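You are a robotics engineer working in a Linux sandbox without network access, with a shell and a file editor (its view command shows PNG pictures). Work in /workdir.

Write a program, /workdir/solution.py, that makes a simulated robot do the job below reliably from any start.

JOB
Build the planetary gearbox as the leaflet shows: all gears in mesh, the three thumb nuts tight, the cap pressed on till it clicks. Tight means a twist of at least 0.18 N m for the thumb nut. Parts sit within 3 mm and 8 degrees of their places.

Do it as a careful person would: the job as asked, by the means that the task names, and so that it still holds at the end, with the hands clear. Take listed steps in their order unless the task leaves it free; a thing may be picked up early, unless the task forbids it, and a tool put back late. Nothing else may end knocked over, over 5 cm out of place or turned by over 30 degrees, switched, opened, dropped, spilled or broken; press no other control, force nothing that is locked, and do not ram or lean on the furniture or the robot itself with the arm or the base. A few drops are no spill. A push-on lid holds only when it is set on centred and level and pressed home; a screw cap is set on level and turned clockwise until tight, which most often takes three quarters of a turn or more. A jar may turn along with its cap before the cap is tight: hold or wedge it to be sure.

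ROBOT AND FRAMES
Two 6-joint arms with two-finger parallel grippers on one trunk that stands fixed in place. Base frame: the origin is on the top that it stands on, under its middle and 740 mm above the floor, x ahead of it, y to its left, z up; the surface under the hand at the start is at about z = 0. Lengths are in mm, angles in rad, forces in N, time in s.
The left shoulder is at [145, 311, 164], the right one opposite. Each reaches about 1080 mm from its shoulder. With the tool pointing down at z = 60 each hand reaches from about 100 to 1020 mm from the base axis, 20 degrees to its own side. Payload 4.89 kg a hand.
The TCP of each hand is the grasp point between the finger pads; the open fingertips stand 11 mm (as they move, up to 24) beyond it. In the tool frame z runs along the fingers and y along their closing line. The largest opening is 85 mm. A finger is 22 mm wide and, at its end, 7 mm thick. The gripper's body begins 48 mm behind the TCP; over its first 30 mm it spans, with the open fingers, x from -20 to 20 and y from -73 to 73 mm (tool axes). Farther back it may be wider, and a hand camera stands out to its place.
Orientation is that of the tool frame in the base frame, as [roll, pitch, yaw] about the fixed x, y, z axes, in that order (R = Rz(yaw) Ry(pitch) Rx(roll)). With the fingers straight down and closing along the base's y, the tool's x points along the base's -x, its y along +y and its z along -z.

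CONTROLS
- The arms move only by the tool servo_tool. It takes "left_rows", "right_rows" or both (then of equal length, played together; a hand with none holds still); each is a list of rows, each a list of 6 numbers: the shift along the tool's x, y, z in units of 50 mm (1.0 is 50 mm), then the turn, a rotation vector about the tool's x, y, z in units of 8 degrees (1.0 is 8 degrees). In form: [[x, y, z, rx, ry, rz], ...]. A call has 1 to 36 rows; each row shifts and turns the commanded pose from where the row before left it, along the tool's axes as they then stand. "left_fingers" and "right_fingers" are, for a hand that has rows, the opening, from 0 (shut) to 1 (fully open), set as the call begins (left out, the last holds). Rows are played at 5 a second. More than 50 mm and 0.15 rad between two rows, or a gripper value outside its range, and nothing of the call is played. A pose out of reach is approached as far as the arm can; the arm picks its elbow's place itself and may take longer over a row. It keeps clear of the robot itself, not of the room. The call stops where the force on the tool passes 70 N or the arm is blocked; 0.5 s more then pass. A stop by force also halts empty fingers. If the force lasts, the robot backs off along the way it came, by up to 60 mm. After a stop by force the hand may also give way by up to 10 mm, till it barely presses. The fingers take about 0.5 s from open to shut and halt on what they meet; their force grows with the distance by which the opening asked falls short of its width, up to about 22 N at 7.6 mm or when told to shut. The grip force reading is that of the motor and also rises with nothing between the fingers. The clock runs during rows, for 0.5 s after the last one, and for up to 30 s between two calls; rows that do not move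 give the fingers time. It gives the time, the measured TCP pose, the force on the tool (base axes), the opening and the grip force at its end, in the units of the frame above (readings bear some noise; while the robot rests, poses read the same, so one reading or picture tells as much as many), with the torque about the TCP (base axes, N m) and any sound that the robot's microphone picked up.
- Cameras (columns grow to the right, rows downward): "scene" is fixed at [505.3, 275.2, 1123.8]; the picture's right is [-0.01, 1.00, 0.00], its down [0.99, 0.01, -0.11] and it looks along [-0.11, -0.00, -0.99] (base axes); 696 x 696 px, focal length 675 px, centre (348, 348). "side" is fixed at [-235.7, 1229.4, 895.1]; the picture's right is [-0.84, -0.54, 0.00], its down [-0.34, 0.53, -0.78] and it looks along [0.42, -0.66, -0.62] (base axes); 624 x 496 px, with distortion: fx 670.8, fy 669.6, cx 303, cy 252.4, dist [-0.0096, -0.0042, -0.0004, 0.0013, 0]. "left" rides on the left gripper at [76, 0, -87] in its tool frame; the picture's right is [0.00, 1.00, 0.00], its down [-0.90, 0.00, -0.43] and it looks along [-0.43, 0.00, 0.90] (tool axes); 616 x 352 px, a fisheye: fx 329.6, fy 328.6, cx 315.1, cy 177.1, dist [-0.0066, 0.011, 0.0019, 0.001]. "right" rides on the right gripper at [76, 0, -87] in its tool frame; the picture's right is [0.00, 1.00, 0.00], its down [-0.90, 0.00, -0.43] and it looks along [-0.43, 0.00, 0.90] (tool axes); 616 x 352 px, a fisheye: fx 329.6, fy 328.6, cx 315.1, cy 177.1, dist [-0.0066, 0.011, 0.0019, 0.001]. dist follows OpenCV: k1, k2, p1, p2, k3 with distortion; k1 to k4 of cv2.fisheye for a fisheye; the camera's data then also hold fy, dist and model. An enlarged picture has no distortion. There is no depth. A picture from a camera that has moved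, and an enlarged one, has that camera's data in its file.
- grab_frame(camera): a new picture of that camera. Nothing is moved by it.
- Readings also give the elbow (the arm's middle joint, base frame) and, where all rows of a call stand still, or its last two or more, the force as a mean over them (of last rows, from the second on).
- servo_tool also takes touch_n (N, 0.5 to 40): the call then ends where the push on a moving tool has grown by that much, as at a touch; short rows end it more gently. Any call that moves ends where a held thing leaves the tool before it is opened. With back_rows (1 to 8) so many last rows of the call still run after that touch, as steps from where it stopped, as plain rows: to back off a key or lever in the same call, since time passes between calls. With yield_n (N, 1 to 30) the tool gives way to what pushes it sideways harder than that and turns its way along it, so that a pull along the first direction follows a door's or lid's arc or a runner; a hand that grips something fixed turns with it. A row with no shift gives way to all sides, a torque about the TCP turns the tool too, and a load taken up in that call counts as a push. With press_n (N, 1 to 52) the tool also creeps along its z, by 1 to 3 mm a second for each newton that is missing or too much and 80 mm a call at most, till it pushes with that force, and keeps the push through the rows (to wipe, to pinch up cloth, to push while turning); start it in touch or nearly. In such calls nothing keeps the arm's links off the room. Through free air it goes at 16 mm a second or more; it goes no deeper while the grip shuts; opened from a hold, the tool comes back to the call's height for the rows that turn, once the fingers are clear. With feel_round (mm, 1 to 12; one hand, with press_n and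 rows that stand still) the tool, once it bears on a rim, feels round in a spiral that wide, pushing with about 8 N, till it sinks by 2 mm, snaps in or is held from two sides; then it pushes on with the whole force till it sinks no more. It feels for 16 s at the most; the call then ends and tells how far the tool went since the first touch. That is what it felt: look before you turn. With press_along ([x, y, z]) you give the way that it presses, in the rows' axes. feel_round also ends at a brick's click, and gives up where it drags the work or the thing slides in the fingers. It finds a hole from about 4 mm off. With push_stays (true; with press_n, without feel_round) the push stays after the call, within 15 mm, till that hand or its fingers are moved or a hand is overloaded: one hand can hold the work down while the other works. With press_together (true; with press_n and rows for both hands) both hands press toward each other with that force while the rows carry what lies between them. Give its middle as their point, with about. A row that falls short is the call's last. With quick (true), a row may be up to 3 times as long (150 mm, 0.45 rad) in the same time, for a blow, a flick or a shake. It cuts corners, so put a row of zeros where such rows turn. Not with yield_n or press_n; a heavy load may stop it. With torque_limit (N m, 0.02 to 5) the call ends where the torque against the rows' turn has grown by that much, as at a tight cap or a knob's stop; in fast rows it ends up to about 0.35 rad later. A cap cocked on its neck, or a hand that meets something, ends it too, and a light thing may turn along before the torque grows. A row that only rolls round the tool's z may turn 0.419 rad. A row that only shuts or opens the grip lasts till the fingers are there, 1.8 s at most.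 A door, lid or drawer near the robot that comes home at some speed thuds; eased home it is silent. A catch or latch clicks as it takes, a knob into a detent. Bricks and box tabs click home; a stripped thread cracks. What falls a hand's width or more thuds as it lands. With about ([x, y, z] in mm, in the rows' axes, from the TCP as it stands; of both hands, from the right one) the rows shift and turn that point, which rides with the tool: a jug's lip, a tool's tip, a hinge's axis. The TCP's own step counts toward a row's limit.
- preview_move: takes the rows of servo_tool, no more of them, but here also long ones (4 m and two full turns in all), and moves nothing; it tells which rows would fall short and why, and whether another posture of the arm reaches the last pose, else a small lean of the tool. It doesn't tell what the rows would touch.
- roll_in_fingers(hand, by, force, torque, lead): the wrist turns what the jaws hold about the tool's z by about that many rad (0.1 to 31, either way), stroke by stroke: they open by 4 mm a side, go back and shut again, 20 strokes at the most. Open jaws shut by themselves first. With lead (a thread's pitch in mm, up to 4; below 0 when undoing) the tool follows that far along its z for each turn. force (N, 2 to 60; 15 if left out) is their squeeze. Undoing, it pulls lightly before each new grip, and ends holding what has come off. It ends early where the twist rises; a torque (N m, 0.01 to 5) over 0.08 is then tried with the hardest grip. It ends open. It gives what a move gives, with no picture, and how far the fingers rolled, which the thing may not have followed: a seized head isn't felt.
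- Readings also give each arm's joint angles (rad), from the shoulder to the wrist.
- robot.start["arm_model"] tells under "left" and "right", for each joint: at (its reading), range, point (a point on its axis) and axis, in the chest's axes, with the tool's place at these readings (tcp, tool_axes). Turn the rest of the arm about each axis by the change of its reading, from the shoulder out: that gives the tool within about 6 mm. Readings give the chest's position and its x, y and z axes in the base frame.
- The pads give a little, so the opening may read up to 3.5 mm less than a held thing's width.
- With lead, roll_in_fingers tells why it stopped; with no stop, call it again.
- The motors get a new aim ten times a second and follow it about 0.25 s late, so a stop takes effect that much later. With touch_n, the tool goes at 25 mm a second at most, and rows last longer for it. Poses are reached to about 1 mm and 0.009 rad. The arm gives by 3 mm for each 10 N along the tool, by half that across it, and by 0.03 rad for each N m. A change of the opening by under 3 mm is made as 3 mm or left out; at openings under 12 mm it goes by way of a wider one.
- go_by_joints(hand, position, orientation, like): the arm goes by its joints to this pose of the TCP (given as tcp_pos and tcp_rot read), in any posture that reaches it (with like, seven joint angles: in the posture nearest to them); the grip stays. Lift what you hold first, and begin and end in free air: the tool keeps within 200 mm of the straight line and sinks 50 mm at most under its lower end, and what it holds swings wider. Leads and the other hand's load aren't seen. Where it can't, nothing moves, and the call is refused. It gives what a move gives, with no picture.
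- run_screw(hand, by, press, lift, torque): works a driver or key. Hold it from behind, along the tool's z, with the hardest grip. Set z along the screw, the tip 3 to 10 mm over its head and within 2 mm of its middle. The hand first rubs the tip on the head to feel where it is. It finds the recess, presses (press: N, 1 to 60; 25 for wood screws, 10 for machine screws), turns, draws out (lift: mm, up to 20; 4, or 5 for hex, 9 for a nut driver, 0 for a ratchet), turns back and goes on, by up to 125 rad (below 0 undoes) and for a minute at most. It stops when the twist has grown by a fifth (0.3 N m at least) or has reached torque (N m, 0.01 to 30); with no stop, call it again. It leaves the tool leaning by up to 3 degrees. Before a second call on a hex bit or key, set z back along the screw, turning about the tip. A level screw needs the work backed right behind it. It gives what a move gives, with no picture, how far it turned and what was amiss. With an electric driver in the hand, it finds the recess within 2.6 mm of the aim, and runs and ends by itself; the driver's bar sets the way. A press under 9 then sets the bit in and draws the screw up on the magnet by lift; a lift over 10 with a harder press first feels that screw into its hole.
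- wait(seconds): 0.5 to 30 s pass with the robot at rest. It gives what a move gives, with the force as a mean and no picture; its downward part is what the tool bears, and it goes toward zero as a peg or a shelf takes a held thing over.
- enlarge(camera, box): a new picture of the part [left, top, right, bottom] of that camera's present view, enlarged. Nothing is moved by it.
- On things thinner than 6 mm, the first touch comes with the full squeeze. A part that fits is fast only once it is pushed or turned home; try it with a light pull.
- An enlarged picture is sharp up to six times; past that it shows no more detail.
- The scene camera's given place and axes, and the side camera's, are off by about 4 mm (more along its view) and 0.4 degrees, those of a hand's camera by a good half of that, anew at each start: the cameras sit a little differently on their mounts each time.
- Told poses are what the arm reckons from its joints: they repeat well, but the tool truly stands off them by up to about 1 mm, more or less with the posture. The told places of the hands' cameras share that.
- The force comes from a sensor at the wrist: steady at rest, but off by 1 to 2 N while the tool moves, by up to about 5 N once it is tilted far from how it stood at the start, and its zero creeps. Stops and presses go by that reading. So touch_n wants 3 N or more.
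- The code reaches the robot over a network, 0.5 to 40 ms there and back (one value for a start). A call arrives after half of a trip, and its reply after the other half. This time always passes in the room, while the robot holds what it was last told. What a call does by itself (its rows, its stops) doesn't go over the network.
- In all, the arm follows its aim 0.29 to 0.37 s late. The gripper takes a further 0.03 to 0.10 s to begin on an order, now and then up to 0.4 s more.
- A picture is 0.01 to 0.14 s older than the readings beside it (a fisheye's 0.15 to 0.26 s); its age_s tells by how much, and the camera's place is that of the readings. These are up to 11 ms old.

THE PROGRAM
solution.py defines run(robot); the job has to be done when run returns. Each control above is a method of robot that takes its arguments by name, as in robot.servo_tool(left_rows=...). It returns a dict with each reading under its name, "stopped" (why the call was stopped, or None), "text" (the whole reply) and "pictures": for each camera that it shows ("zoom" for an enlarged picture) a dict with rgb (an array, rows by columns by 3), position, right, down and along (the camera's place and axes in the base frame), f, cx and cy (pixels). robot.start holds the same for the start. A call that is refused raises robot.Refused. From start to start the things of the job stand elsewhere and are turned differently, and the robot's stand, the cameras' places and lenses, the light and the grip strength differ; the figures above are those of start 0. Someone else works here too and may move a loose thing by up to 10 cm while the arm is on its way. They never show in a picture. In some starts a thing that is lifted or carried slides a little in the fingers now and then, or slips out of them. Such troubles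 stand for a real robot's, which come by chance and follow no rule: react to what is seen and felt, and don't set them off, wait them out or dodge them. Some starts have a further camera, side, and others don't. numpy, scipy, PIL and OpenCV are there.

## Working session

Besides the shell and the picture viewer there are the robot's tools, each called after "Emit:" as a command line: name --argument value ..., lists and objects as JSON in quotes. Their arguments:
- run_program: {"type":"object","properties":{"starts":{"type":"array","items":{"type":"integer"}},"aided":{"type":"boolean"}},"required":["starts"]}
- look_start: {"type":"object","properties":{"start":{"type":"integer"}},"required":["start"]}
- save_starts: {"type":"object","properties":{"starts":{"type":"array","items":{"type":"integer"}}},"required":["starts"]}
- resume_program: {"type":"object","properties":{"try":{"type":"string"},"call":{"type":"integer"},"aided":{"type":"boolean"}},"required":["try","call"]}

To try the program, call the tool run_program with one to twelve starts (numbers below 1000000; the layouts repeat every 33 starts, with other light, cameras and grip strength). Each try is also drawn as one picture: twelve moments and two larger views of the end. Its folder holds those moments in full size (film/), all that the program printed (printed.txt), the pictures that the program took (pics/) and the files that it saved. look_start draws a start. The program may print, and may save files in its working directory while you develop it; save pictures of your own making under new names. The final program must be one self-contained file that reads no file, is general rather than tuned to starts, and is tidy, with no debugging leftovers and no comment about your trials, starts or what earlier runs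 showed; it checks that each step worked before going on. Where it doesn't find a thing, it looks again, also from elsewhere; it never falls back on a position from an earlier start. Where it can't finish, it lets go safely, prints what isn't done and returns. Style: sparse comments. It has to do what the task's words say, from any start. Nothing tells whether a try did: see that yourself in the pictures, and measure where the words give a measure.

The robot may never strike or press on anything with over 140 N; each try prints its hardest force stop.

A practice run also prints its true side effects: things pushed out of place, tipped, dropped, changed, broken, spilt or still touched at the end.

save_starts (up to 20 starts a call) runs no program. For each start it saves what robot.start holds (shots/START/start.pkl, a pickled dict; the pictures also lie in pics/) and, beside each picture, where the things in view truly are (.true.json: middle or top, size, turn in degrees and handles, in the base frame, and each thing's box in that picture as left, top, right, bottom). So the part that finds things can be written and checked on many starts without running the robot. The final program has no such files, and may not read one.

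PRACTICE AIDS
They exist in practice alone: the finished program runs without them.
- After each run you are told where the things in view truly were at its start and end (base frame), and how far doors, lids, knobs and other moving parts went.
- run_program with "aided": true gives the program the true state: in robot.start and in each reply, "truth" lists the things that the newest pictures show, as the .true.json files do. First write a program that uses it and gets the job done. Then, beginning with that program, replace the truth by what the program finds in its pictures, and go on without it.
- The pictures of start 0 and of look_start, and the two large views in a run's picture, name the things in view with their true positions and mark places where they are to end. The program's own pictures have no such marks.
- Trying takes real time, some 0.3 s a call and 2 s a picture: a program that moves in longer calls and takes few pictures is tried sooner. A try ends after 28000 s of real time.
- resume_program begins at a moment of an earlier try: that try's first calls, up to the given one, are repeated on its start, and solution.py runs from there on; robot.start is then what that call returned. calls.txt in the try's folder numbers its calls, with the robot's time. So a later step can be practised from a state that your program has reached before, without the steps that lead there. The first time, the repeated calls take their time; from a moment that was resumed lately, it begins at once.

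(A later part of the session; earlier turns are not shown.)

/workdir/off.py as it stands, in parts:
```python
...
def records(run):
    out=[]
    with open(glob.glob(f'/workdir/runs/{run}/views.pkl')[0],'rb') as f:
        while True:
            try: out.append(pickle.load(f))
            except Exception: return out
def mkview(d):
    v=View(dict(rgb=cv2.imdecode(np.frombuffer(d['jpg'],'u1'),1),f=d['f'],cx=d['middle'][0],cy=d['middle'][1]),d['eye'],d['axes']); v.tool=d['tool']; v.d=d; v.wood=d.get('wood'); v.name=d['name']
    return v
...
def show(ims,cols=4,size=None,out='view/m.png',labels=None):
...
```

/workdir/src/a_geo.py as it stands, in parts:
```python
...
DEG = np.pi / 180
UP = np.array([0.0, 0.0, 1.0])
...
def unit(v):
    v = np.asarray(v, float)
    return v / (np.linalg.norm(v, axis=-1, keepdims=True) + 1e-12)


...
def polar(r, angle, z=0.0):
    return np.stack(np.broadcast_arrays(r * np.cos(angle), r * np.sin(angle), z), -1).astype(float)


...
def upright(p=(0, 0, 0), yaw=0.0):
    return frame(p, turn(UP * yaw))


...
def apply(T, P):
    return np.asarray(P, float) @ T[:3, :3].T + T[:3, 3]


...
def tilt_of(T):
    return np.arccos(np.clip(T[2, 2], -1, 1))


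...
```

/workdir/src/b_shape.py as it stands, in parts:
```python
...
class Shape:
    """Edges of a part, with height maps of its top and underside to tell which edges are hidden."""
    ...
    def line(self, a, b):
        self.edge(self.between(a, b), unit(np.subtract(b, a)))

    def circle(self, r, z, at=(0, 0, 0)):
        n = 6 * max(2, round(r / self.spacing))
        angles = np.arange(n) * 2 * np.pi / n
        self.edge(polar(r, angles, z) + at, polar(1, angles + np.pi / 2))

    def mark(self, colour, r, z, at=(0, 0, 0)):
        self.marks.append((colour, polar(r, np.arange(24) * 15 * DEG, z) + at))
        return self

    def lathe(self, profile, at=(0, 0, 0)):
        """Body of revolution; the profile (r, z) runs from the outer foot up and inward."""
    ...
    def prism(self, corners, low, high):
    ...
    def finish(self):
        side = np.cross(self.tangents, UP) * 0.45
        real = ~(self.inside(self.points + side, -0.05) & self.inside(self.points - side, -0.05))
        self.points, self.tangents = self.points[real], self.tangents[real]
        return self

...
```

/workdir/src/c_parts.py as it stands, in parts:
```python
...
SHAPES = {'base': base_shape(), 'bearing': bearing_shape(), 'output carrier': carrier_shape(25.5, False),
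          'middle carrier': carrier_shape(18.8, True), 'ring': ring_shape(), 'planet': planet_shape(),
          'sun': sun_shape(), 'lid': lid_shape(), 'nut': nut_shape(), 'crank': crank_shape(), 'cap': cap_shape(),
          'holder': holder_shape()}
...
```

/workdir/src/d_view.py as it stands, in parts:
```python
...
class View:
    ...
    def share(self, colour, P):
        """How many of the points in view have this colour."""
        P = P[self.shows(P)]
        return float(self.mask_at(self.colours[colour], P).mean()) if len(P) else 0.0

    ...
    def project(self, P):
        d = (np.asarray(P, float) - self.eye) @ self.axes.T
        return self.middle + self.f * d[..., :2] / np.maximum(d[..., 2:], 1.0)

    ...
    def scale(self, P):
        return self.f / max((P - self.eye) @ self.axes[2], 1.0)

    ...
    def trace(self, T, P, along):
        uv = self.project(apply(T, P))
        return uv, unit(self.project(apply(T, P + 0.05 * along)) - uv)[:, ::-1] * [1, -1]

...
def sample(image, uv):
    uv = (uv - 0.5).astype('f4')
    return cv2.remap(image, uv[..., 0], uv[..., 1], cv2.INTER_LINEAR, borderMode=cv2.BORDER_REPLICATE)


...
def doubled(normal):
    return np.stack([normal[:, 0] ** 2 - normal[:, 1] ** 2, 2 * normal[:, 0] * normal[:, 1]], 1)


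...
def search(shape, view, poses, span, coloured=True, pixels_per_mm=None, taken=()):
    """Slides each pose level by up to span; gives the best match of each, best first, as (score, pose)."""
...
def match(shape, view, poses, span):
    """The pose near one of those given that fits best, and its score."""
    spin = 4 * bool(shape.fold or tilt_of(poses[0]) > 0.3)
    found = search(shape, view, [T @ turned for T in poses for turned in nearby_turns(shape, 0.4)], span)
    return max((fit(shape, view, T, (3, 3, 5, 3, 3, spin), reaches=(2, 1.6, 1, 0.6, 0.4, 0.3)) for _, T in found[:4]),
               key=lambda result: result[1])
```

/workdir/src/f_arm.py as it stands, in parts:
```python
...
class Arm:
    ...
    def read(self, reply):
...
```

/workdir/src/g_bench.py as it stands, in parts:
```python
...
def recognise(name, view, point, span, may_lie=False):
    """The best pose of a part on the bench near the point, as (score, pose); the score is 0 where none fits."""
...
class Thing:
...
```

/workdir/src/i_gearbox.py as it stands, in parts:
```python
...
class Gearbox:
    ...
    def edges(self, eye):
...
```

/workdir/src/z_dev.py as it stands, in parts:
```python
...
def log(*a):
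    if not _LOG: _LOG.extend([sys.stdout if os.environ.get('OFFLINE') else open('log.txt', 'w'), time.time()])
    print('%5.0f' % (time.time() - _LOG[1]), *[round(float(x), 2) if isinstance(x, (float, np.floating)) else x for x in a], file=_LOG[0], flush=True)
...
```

View /workdir/view/m.png

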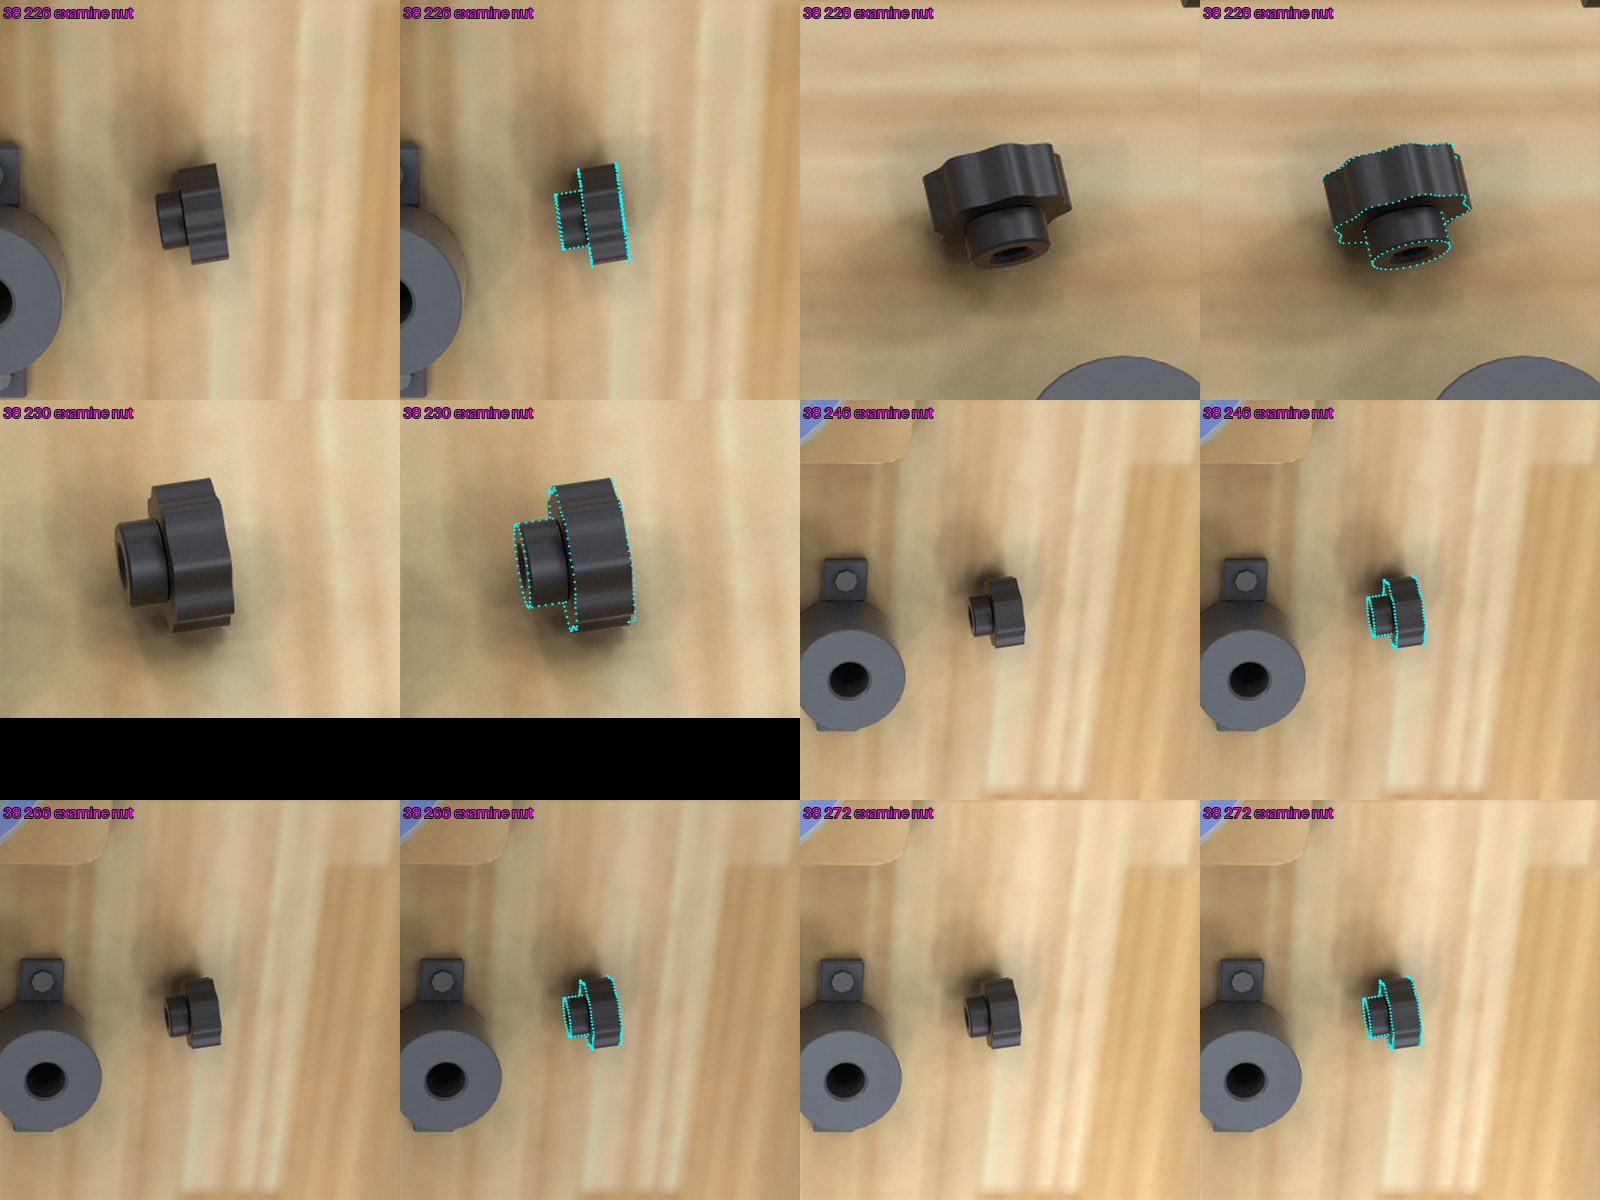

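```bash
cd /workdir && cat > t_nut2.py <<'EOF'
from off import *
import off
def variant(wall, ridges, hole):
    s = Shape(13.1, 17, 8, 1.2)
    angles = np.arange(64) * np.pi / 32
    s.prism(polar(12.25 + 0.8 * np.cos(8 * angles), angles), 7, 17)
    s.lathe([(7.2, 0), (7.2, 7), (0, 7)])
    s.finish()
    s.circle(4.5, 17); s.circle(3.3, 17)
    if wall: s.walls.append((np.zeros(3), wall, 7, 17))
    if ridges:
        for p in polar(13.05, angles[::8]): s.line(p + 7*UP, p + 17*UP)
    if hole: s.circle(hole, 0)
    return s.mark('grey', 8.5, 17)
R={d['n']:d for d in records('027_start38')}
V=[mkview(R[n]) for n in (226,228,230,246,266,272)]
U=[mkview(d) for d in R.values() if d['name']=='examine' and d['kind']=='nut' and d['n']<200][:12]
for a in [(0,0,0),(12.6,0,0),(12.6,0,3.6),(0,1,3.6),(12.6,1,3.6)]:
    SHAPES['nut']=variant(*a)
    print(a,[round(recognise('nut',v,v.d['point'],8+v.d['radius']/2,True)[0],2) for v in V],'|',[(round(r[0],2),round(tilt_of(r[1])/DEG)) for r in [recognise('nut',v,v.d['point'],8+v.d['radius']/2,True) for v in U]])
EOF
python3 t_nut2.py
```

```text
(0, 0, 0) [0.59, 0.46, 0.45, 0.57, 0.54, 0.54] | [(0.44, 89), (0.9, 0), (0.86, 0), (0.88, 0), (0.5, 0), (0.3, 57), (0.23, 0), (0.2, 0)]
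(12.6, 0, 0) [0.61, 0.47, 0.5, 0.54, 0.51, 0.51] | [(0.39, 89), (0.86, 0), (0.86, 0), (0.83, 0), (0.5, 0), (0.28, 56), (0.21, 0), (0.2, 0)]
(12.6, 0, 3.6) [0.58, 0.44, 0.49, 0.52, 0.5, 0.5] | [(0.37, 90), (0.86, 0), (0.86, 0), (0.83, 0), (0.5, 0), (0.26, 55), (0.21, 0), (0.2, 0)]
(0, 1, 3.6) [0.57, 0.47, 0.43, 0.53, 0.44, 0.45] | [(0.38, 89), (0.83, 0), (0.8, 0), (0.8, 0), (0.44, 0), (0.22, 0), (0.18, 0), (0.14, 0)]
(12.6, 1, 3.6) [0.58, 0.47, 0.46, 0.5, 0.45, 0.46] | [(0.35, 89), (0.8, 0), (0.81, 0), (0.77, 0), (0.45, 0), (0.23, 0), (0.17, 0), (0.15, 0)]
```

```bash
cd /workdir && cat > t_nut3.py <<'EOF'
from off import *
R={d['n']:d for d in records('027_start38')}
V=[mkview(R[n]) for n in (226,228,230,246,266)]
V+=[mkview(d) for d in R.values() if d['name']=='examine' and d['kind']=='nut' and d['n']<200][:1]
ims=[]
for v in V:
    s,T=recognise('nut',v,v.d['point'],8+v.d['radius']/2,True)
    P,al=v.edges(SHAPES['nut'],T); uv,n=v.trace(T,P,al); sc=v.scale(T[:3,3]); slack=max(.3*sc,1)
    spots = uv[:, None] + np.linspace(-slack, slack, 3)[:, None] * n[:, None]
    a=(sample(v.grain, spots).mean(1) * doubled(n)).sum(1)
    c=v.project(apply(T,8*UP)); h=18*sc; k=520/(2*h)
    M=np.array([[k,0,260-k*(c[0]-.5)],[0,k,260-k*(c[1]-.5)]]); im=cv2.warpAffine(v.rgb,M,(520,520),flags=cv2.INTER_CUBIC)
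    im=(255*(im/255)**0.6).astype('u1')
    for u,q in zip(uv,a): cv2.circle(im,tuple(np.int32((u-c)*k+260)),2,(255,0,0) if q<0.3 else (0,255,0),-1)
    ims.append(im); print(s,sc,len(P))
show(ims,3)
EOF
python3 t_nut3.py
```

```text
0.5868309566199499 5.592319574332853 205
0.46407726520262743 9.55979705350351 128
0.4515864056311743 9.173780738421538 129
0.567348683106977 4.231734917460105 130
0.5432402211910612 4.223133759786987 130
0.43512171298182595 4.762598992485447 204
```

View /workdir/view/m.png

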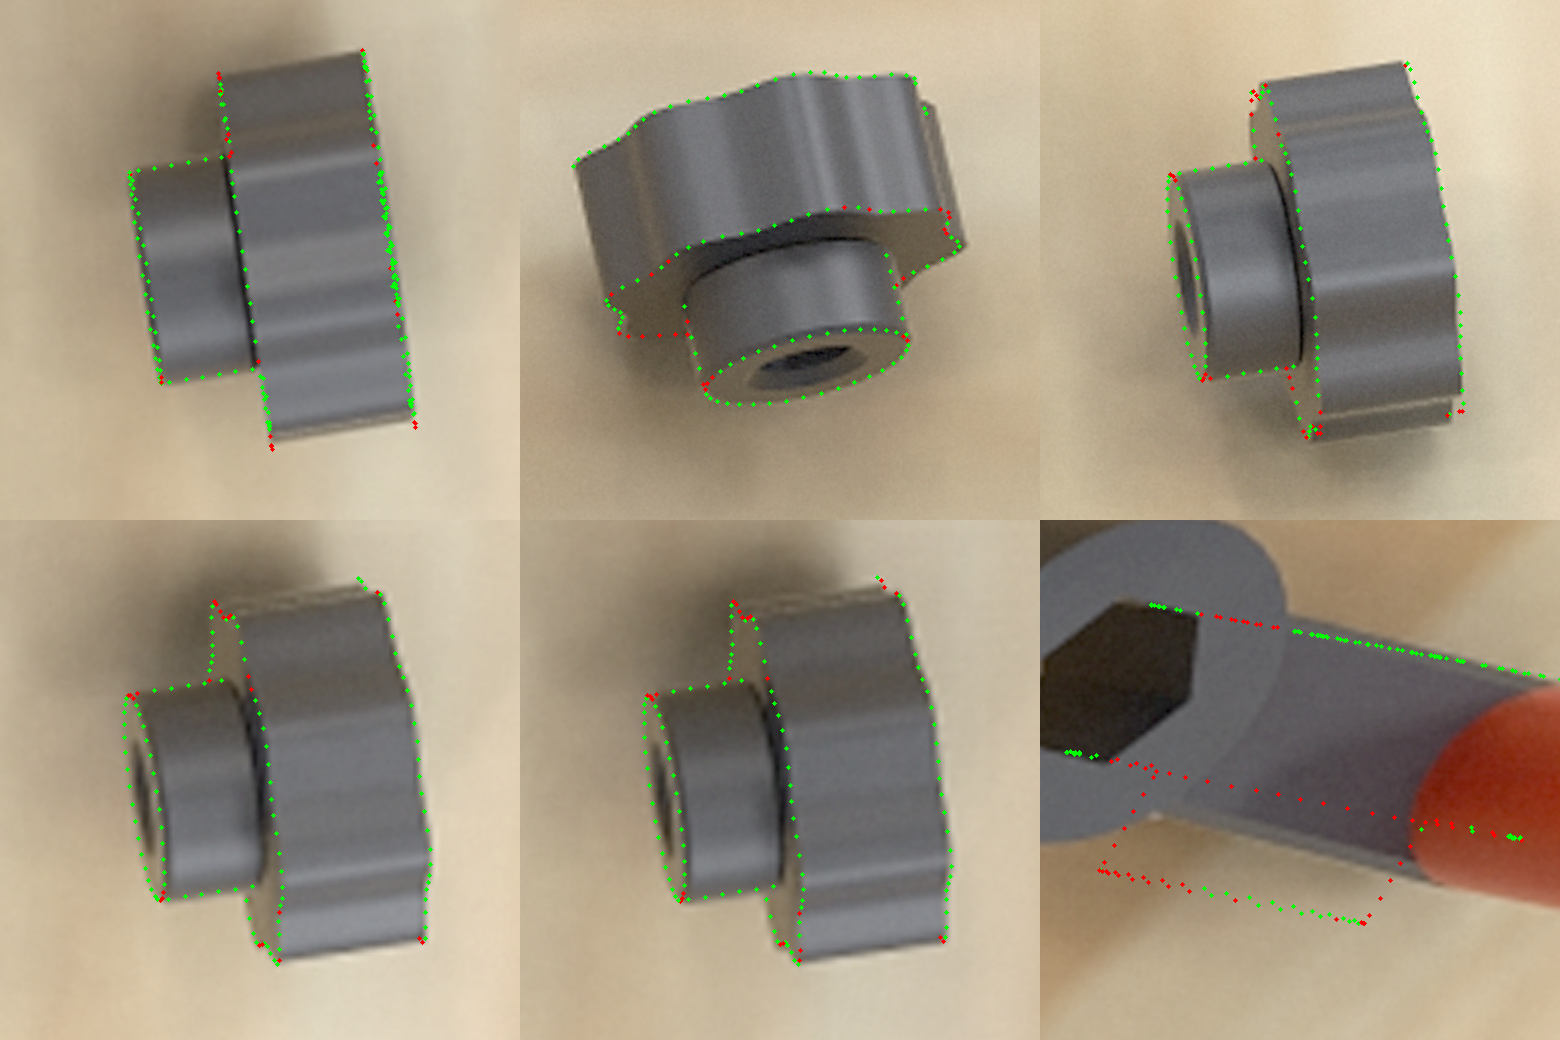

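```bash
cd /workdir && grep -h -A1 -E "^ *[0-9]+ gone" runs/027_*/log.txt | cut -c1-170 | head -70; grep -n -B1 -A12 -E "^ *[0-9]+ gone" runs/027_start110/log.txt | cut -c1-170 | head -60
```

```text
  117 gone nut [ 565.24 -284.93   -0.  ]
  120 examine 23 right [ 565.24 -284.93    8.5 ] [('nut', 0.94)] [ 566.71 -284.79   -0.01] 34.39
--
  165 gone nut [ 329.76 -383.95    0.  ]
  169 examine 35 right [ 329.76 -383.95    8.5 ] [('nut', 0.93)] [ 330.03 -384.46   -0.03] 35.15
--
  450 gone crank [  86.2  -287.8     0.01]
  456 examine 66 left [  86.2  -287.8    16.01] [('crank', 0.0)] [  87.   -298.99    0.  ] 78.26
--
 1449 gone crank [  86.12 -284.17   -0.03]
 1453 examine 163 right [  86.12 -284.17   15.97] [('crank', 0.0)] [  87.13 -287.44    0.  ] -35.22
--
  470 gone middle carrier [474.9  118.5   -0.07]
  476 examine 73 left [474.9  118.5   19.93] [('middle carrier', 0.08)] [482.11  84.77  -0.02] 86.98
--
  941 gone planet [162.69 205.58  -0.02]
  944 examine 123 left [162.69 205.58   8.98] [('planet', 0.0)] [157.8  215.78   0.  ] 0.0
--
 1213 gone nut [ 341.84 -223.13   -0.  ]
 1216 examine 147 left [ 341.84 -223.13    8.5 ] [('nut', 0.0)] [ 342.78 -228.58    0.  ] 12.86
--
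 1513 gone nut [472.55 199.29  -0.06]
 1517 examine 172 left [472.55 199.29   8.44] [('nut', 0.0)] [470.28 197.26  -0.  ] 6.43
--
 3414 gone nut [184.45 -65.37  -0.  ]
 3415 examine 255 left [184.45 -65.37   8.5 ] [('nut', 0.0)] [176.8  -75.38  -0.01] 2.31
--
 1300 gone nut [456.53 -75.24  -0.03]
 1303 examine 142 right [456.53 -75.24   8.47] [('nut', 0.75)] [453.14 -74.83  16.99] -149.85
--
  106 gone nut [ 479.67 -112.52   -0.07]
  108 examine 25 right [ 479.67 -112.52    8.43] [('nut', 0.96)] [ 473.9  -119.16   -0.04] 27.93
--
 1016 gone crank [ 217.43 -355.97    0.03]
 1022 examine 129 right [ 217.43 -355.97   16.03] [('crank', 0.0)] [ 267.19 -345.12    0.  ] -89.95
--
  426 gone cap [486.38 401.92  -0.01]
  428 examine 69 left [486.38 401.92   5.99] [('cap', 0.0)] [494.   390.87  -0.  ] 0.0
--
  846 gone cap [  94.96 -148.61   -0.01]
  849 examine 112 right [  94.96 -148.61    5.99] [('cap', -0.0)] [ 112.3  -135.97    0.  ] 0.0
--
  114 gone nut [ 463.85 -191.85   -0.02]
  117 examine 21 right [ 463.85 -191.85    8.48] [('nut', 0.94)] [ 465.25 -194.81   -0.04] -4.52
--
  151 gone nut [ 486.4  -253.21   -0.01]
  153 examine 29 right [ 486.4  -253.21    8.49] [('nut', 0.92)] [ 487.73 -256.65   -0.04] -2.65
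  153 gone nut [ 465.25 -194.81   -0.04]
  156 examine 30 right [ 465.25 -194.81    8.46] [('nut', 0.93)] [ 465.22 -195.24   -0.05] 40.34
388- 1298   play right 18 {'right_fingers': 0.3411764705882353} [ 400.4 -425.1   99.2] err [ 0.3  -0.09  0.34] F [-0.3 -0.1  0.9] w 28.8  
389: 1300 gone nut [456.53 -75.24  -0.03]
390- 1303 examine 142 right [456.53 -75.24   8.47] [('nut', 0.75)] [453.14 -74.83  16.99] -149.85
391- 1307 locate 143 planet 0.79 0.79 moved [ 0.15 -0.94 -0.03] free z 0.34 tilt 0.07 [ 400.23 -425.94    0.16] -89.66
392- 1312   play right 15 {'touch_n': 6} [ 400.5 -425.7   52.5] err [0.27 0.24 0.48] F [-0.6  0.2  1.1] w 28.8  
393- 1314 locate 144 planet 0.74 0.74 moved [-0.17  0.16 -0.01] free z 0.2 tilt 0.13 [ 400.05 -425.78    0.15] -89.68
394- 1317   play right 7 {'touch_n': 6} [ 400.4 -425.7   36.2] err [0.35 0.08 0.89] F [ 0.2 -0.1  1. ] w 28.8  
395- 1320   play right 4 {'right_fingers': 0.0} [ 400.4 -425.7   36.2] err [0.3  0.07 0.78] F [ 0.2 -0.1  1.2] w 15.8  
396- 1325   play right 9 {} [ 399.8 -425.5  111.4] err [-0.34  0.26  0.88] F [ 0.  -0.1  0. ] w 15.8  
397- 1327 hold 145 planet 0.59 0.59 [-0.05  0.08  0.13 -0.05 -0.01  0.11] [-0.16  0.07  0.29 -0.08 -0.07  0.12]
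398- 1327 travel right [193.75 -29.08 169.56] yaw -157.86 extra 0.0 20
399- 1327 park left 0.0 [507.   565.24 390.  ]
400- 1340   play left 26 {} [507.4 565.  390.9] err [ 0.4  -0.24  0.9 ] F [ 0.6  0.4 -0.8] w 22.7  
401- 1350   play right 22 {} [193.7 -29.  169.6] err [-0.05  0.08  0.04] F [ 0.  -0.1  0.6] w 15.8  
```

```bash
cd /workdir && cat > t_gone.py <<'EOF'
from off import *
import re
ims=[];lab=[]
for f in sorted(glob.glob('runs/02[17]_*/log.txt')):
    run=f.split('/')[1]; L=open(f).read().splitlines(); R=None
    for a,b in zip(L,L[1:]):
        m=re.match(r' *\d+ gone (.*) \[(.*)\]',a)
        if not m or 'examine' not in b: continue
        R=R or {d['n']:d for d in records(run)}
        n=int(b.split()[2]); w=max(k for k in R if k<n and R[k]['name'].startswith('wide')); v=mkview(R[w])
        t=Thing(m[1],upright(np.array(m[2].split(),float)))
        sc=float(re.search(r"', (-?[\d.]+)\)",b)[1])
        print(run,m[1],sc,'wood',round(v.share('wood',t.cloud),2),'grey',round(v.share('grey',t.cloud),2),'scale',round(v.scale(t.middle),2),'steep',round(unit(v.eye-t.middle)[2],2))
        if sc>0.5:
            c=v.project(t.middle); h=40*v.scale(t.middle); k=300/(2*h)
            im=cv2.warpAffine(v.rgb,np.array([[k,0,150-k*(c[0]-.5)],[0,k,150-k*(c[1]-.5)]]),(300,300),flags=cv2.INTER_CUBIC)
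            for u in v.project(t.cloud): cv2.circle(im,tuple(np.int32((u-c)*k+150)),1,(0,255,255),-1)
            ims+= [im, cv2.resize(mkview(R[n]).rgb,(300,300))]; lab+=[run,sc]
show(ims,6,labels=lab)
EOF
python3 t_gone.py
```

```text
021_start30 bearing 0.0 wood 0.25 grey 0.47 scale 0.91 steep 0.57
021_start30 cap 0.0 wood 0.44 grey 0.33 scale 0.92 steep 0.57
021_start31 cap 0.0 wood 0.33 grey 0.1 scale 1.01 steep 0.59
021_start31 holder 0.0 wood 0.16 grey 0.89 scale 0.95 steep 0.53
021_start32 nut 0.0 wood 0.4 grey 0.78 scale 1.12 steep 0.73
021_start33 cap 0.0 wood 0.19 grey 0.44 scale 0.89 steep 0.4
021_start33 nut 0.0 wood 0.25 grey 0.76 scale 1.02 steep 0.57
021_start37 planet 0.0 wood 0.12 grey 0.84 scale 1.11 steep 0.75
021_start47 holder 0.0 wood 0.15 grey 0.9 scale 0.76 steep 0.69
021_start52 nut 0.94 wood 0.94 grey 0.24 scale 0.48 steep 0.94
021_start56 cap 0.0 wood 0.27 grey 0.58 scale 1.05 steep 0.69
021_start56 nut 0.0 wood 0.32 grey 0.76 scale 1.07 steep 0.65
021_start59 cap 0.0 wood 0.46 grey 0.21 scale 0.75 steep 0.34
021_start74 crank 0.0 wood 0.05 grey 0.9 scale 1.05 steep 0.66
027_start102 nut 0.94 wood 0.96 grey 0.26 scale 0.45 steep 0.9
027_start102 nut 0.93 wood 0.99 grey 0.43 scale 0.53 steep 0.97
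027_start107 crank 0.0 wood 0.05 grey 0.95 scale 1.05 steep 0.66
027_start107 crank 0.0 wood 0.53 grey 0.49 scale 0.89 steep 0.42
027_start108 middle carrier 0.08 wood 0.98 grey 0.0 scale 1.55 steep 0.89
027_start108 planet 0.0 wood 0.46 grey 0.0 scale 0.76 steep 0.36
027_start108 nut 0.0 wood 0.24 grey 0.81 scale 1.04 steep 0.67
027_start108 nut 0.0 wood 0.38 grey 0.71 scale 0.99 steep 0.53
027_start108 nut 0.0 wood 1.0 grey 0.0 scale 1.35 steep 0.87
027_start110 nut 0.75 wood 0.44 grey 0.6 scale 0.88 steep 0.4
027_start111 nut 0.96 wood 0.92 grey 0.19 scale 0.53 steep 0.95
027_start111 crank 0.0 wood 0.0 grey 1.0 scale 0.96 steep 0.55
027_start38 cap 0.0 wood 1.0 grey 0.0 scale 1.27 steep 0.89
027_start38 cap -0.0 wood 0.35 grey 0.65 scale 1.07 steep 0.71
027_start39 nut 0.94 wood 0.96 grey 0.28 scale 0.46 steep 0.87
027_start39 nut 0.92 wood 0.96 grey 0.29 scale 0.47 steep 0.89
027_start39 nut 0.93 wood 1.0 grey 0.33 scale 0.49 steep 0.93
```

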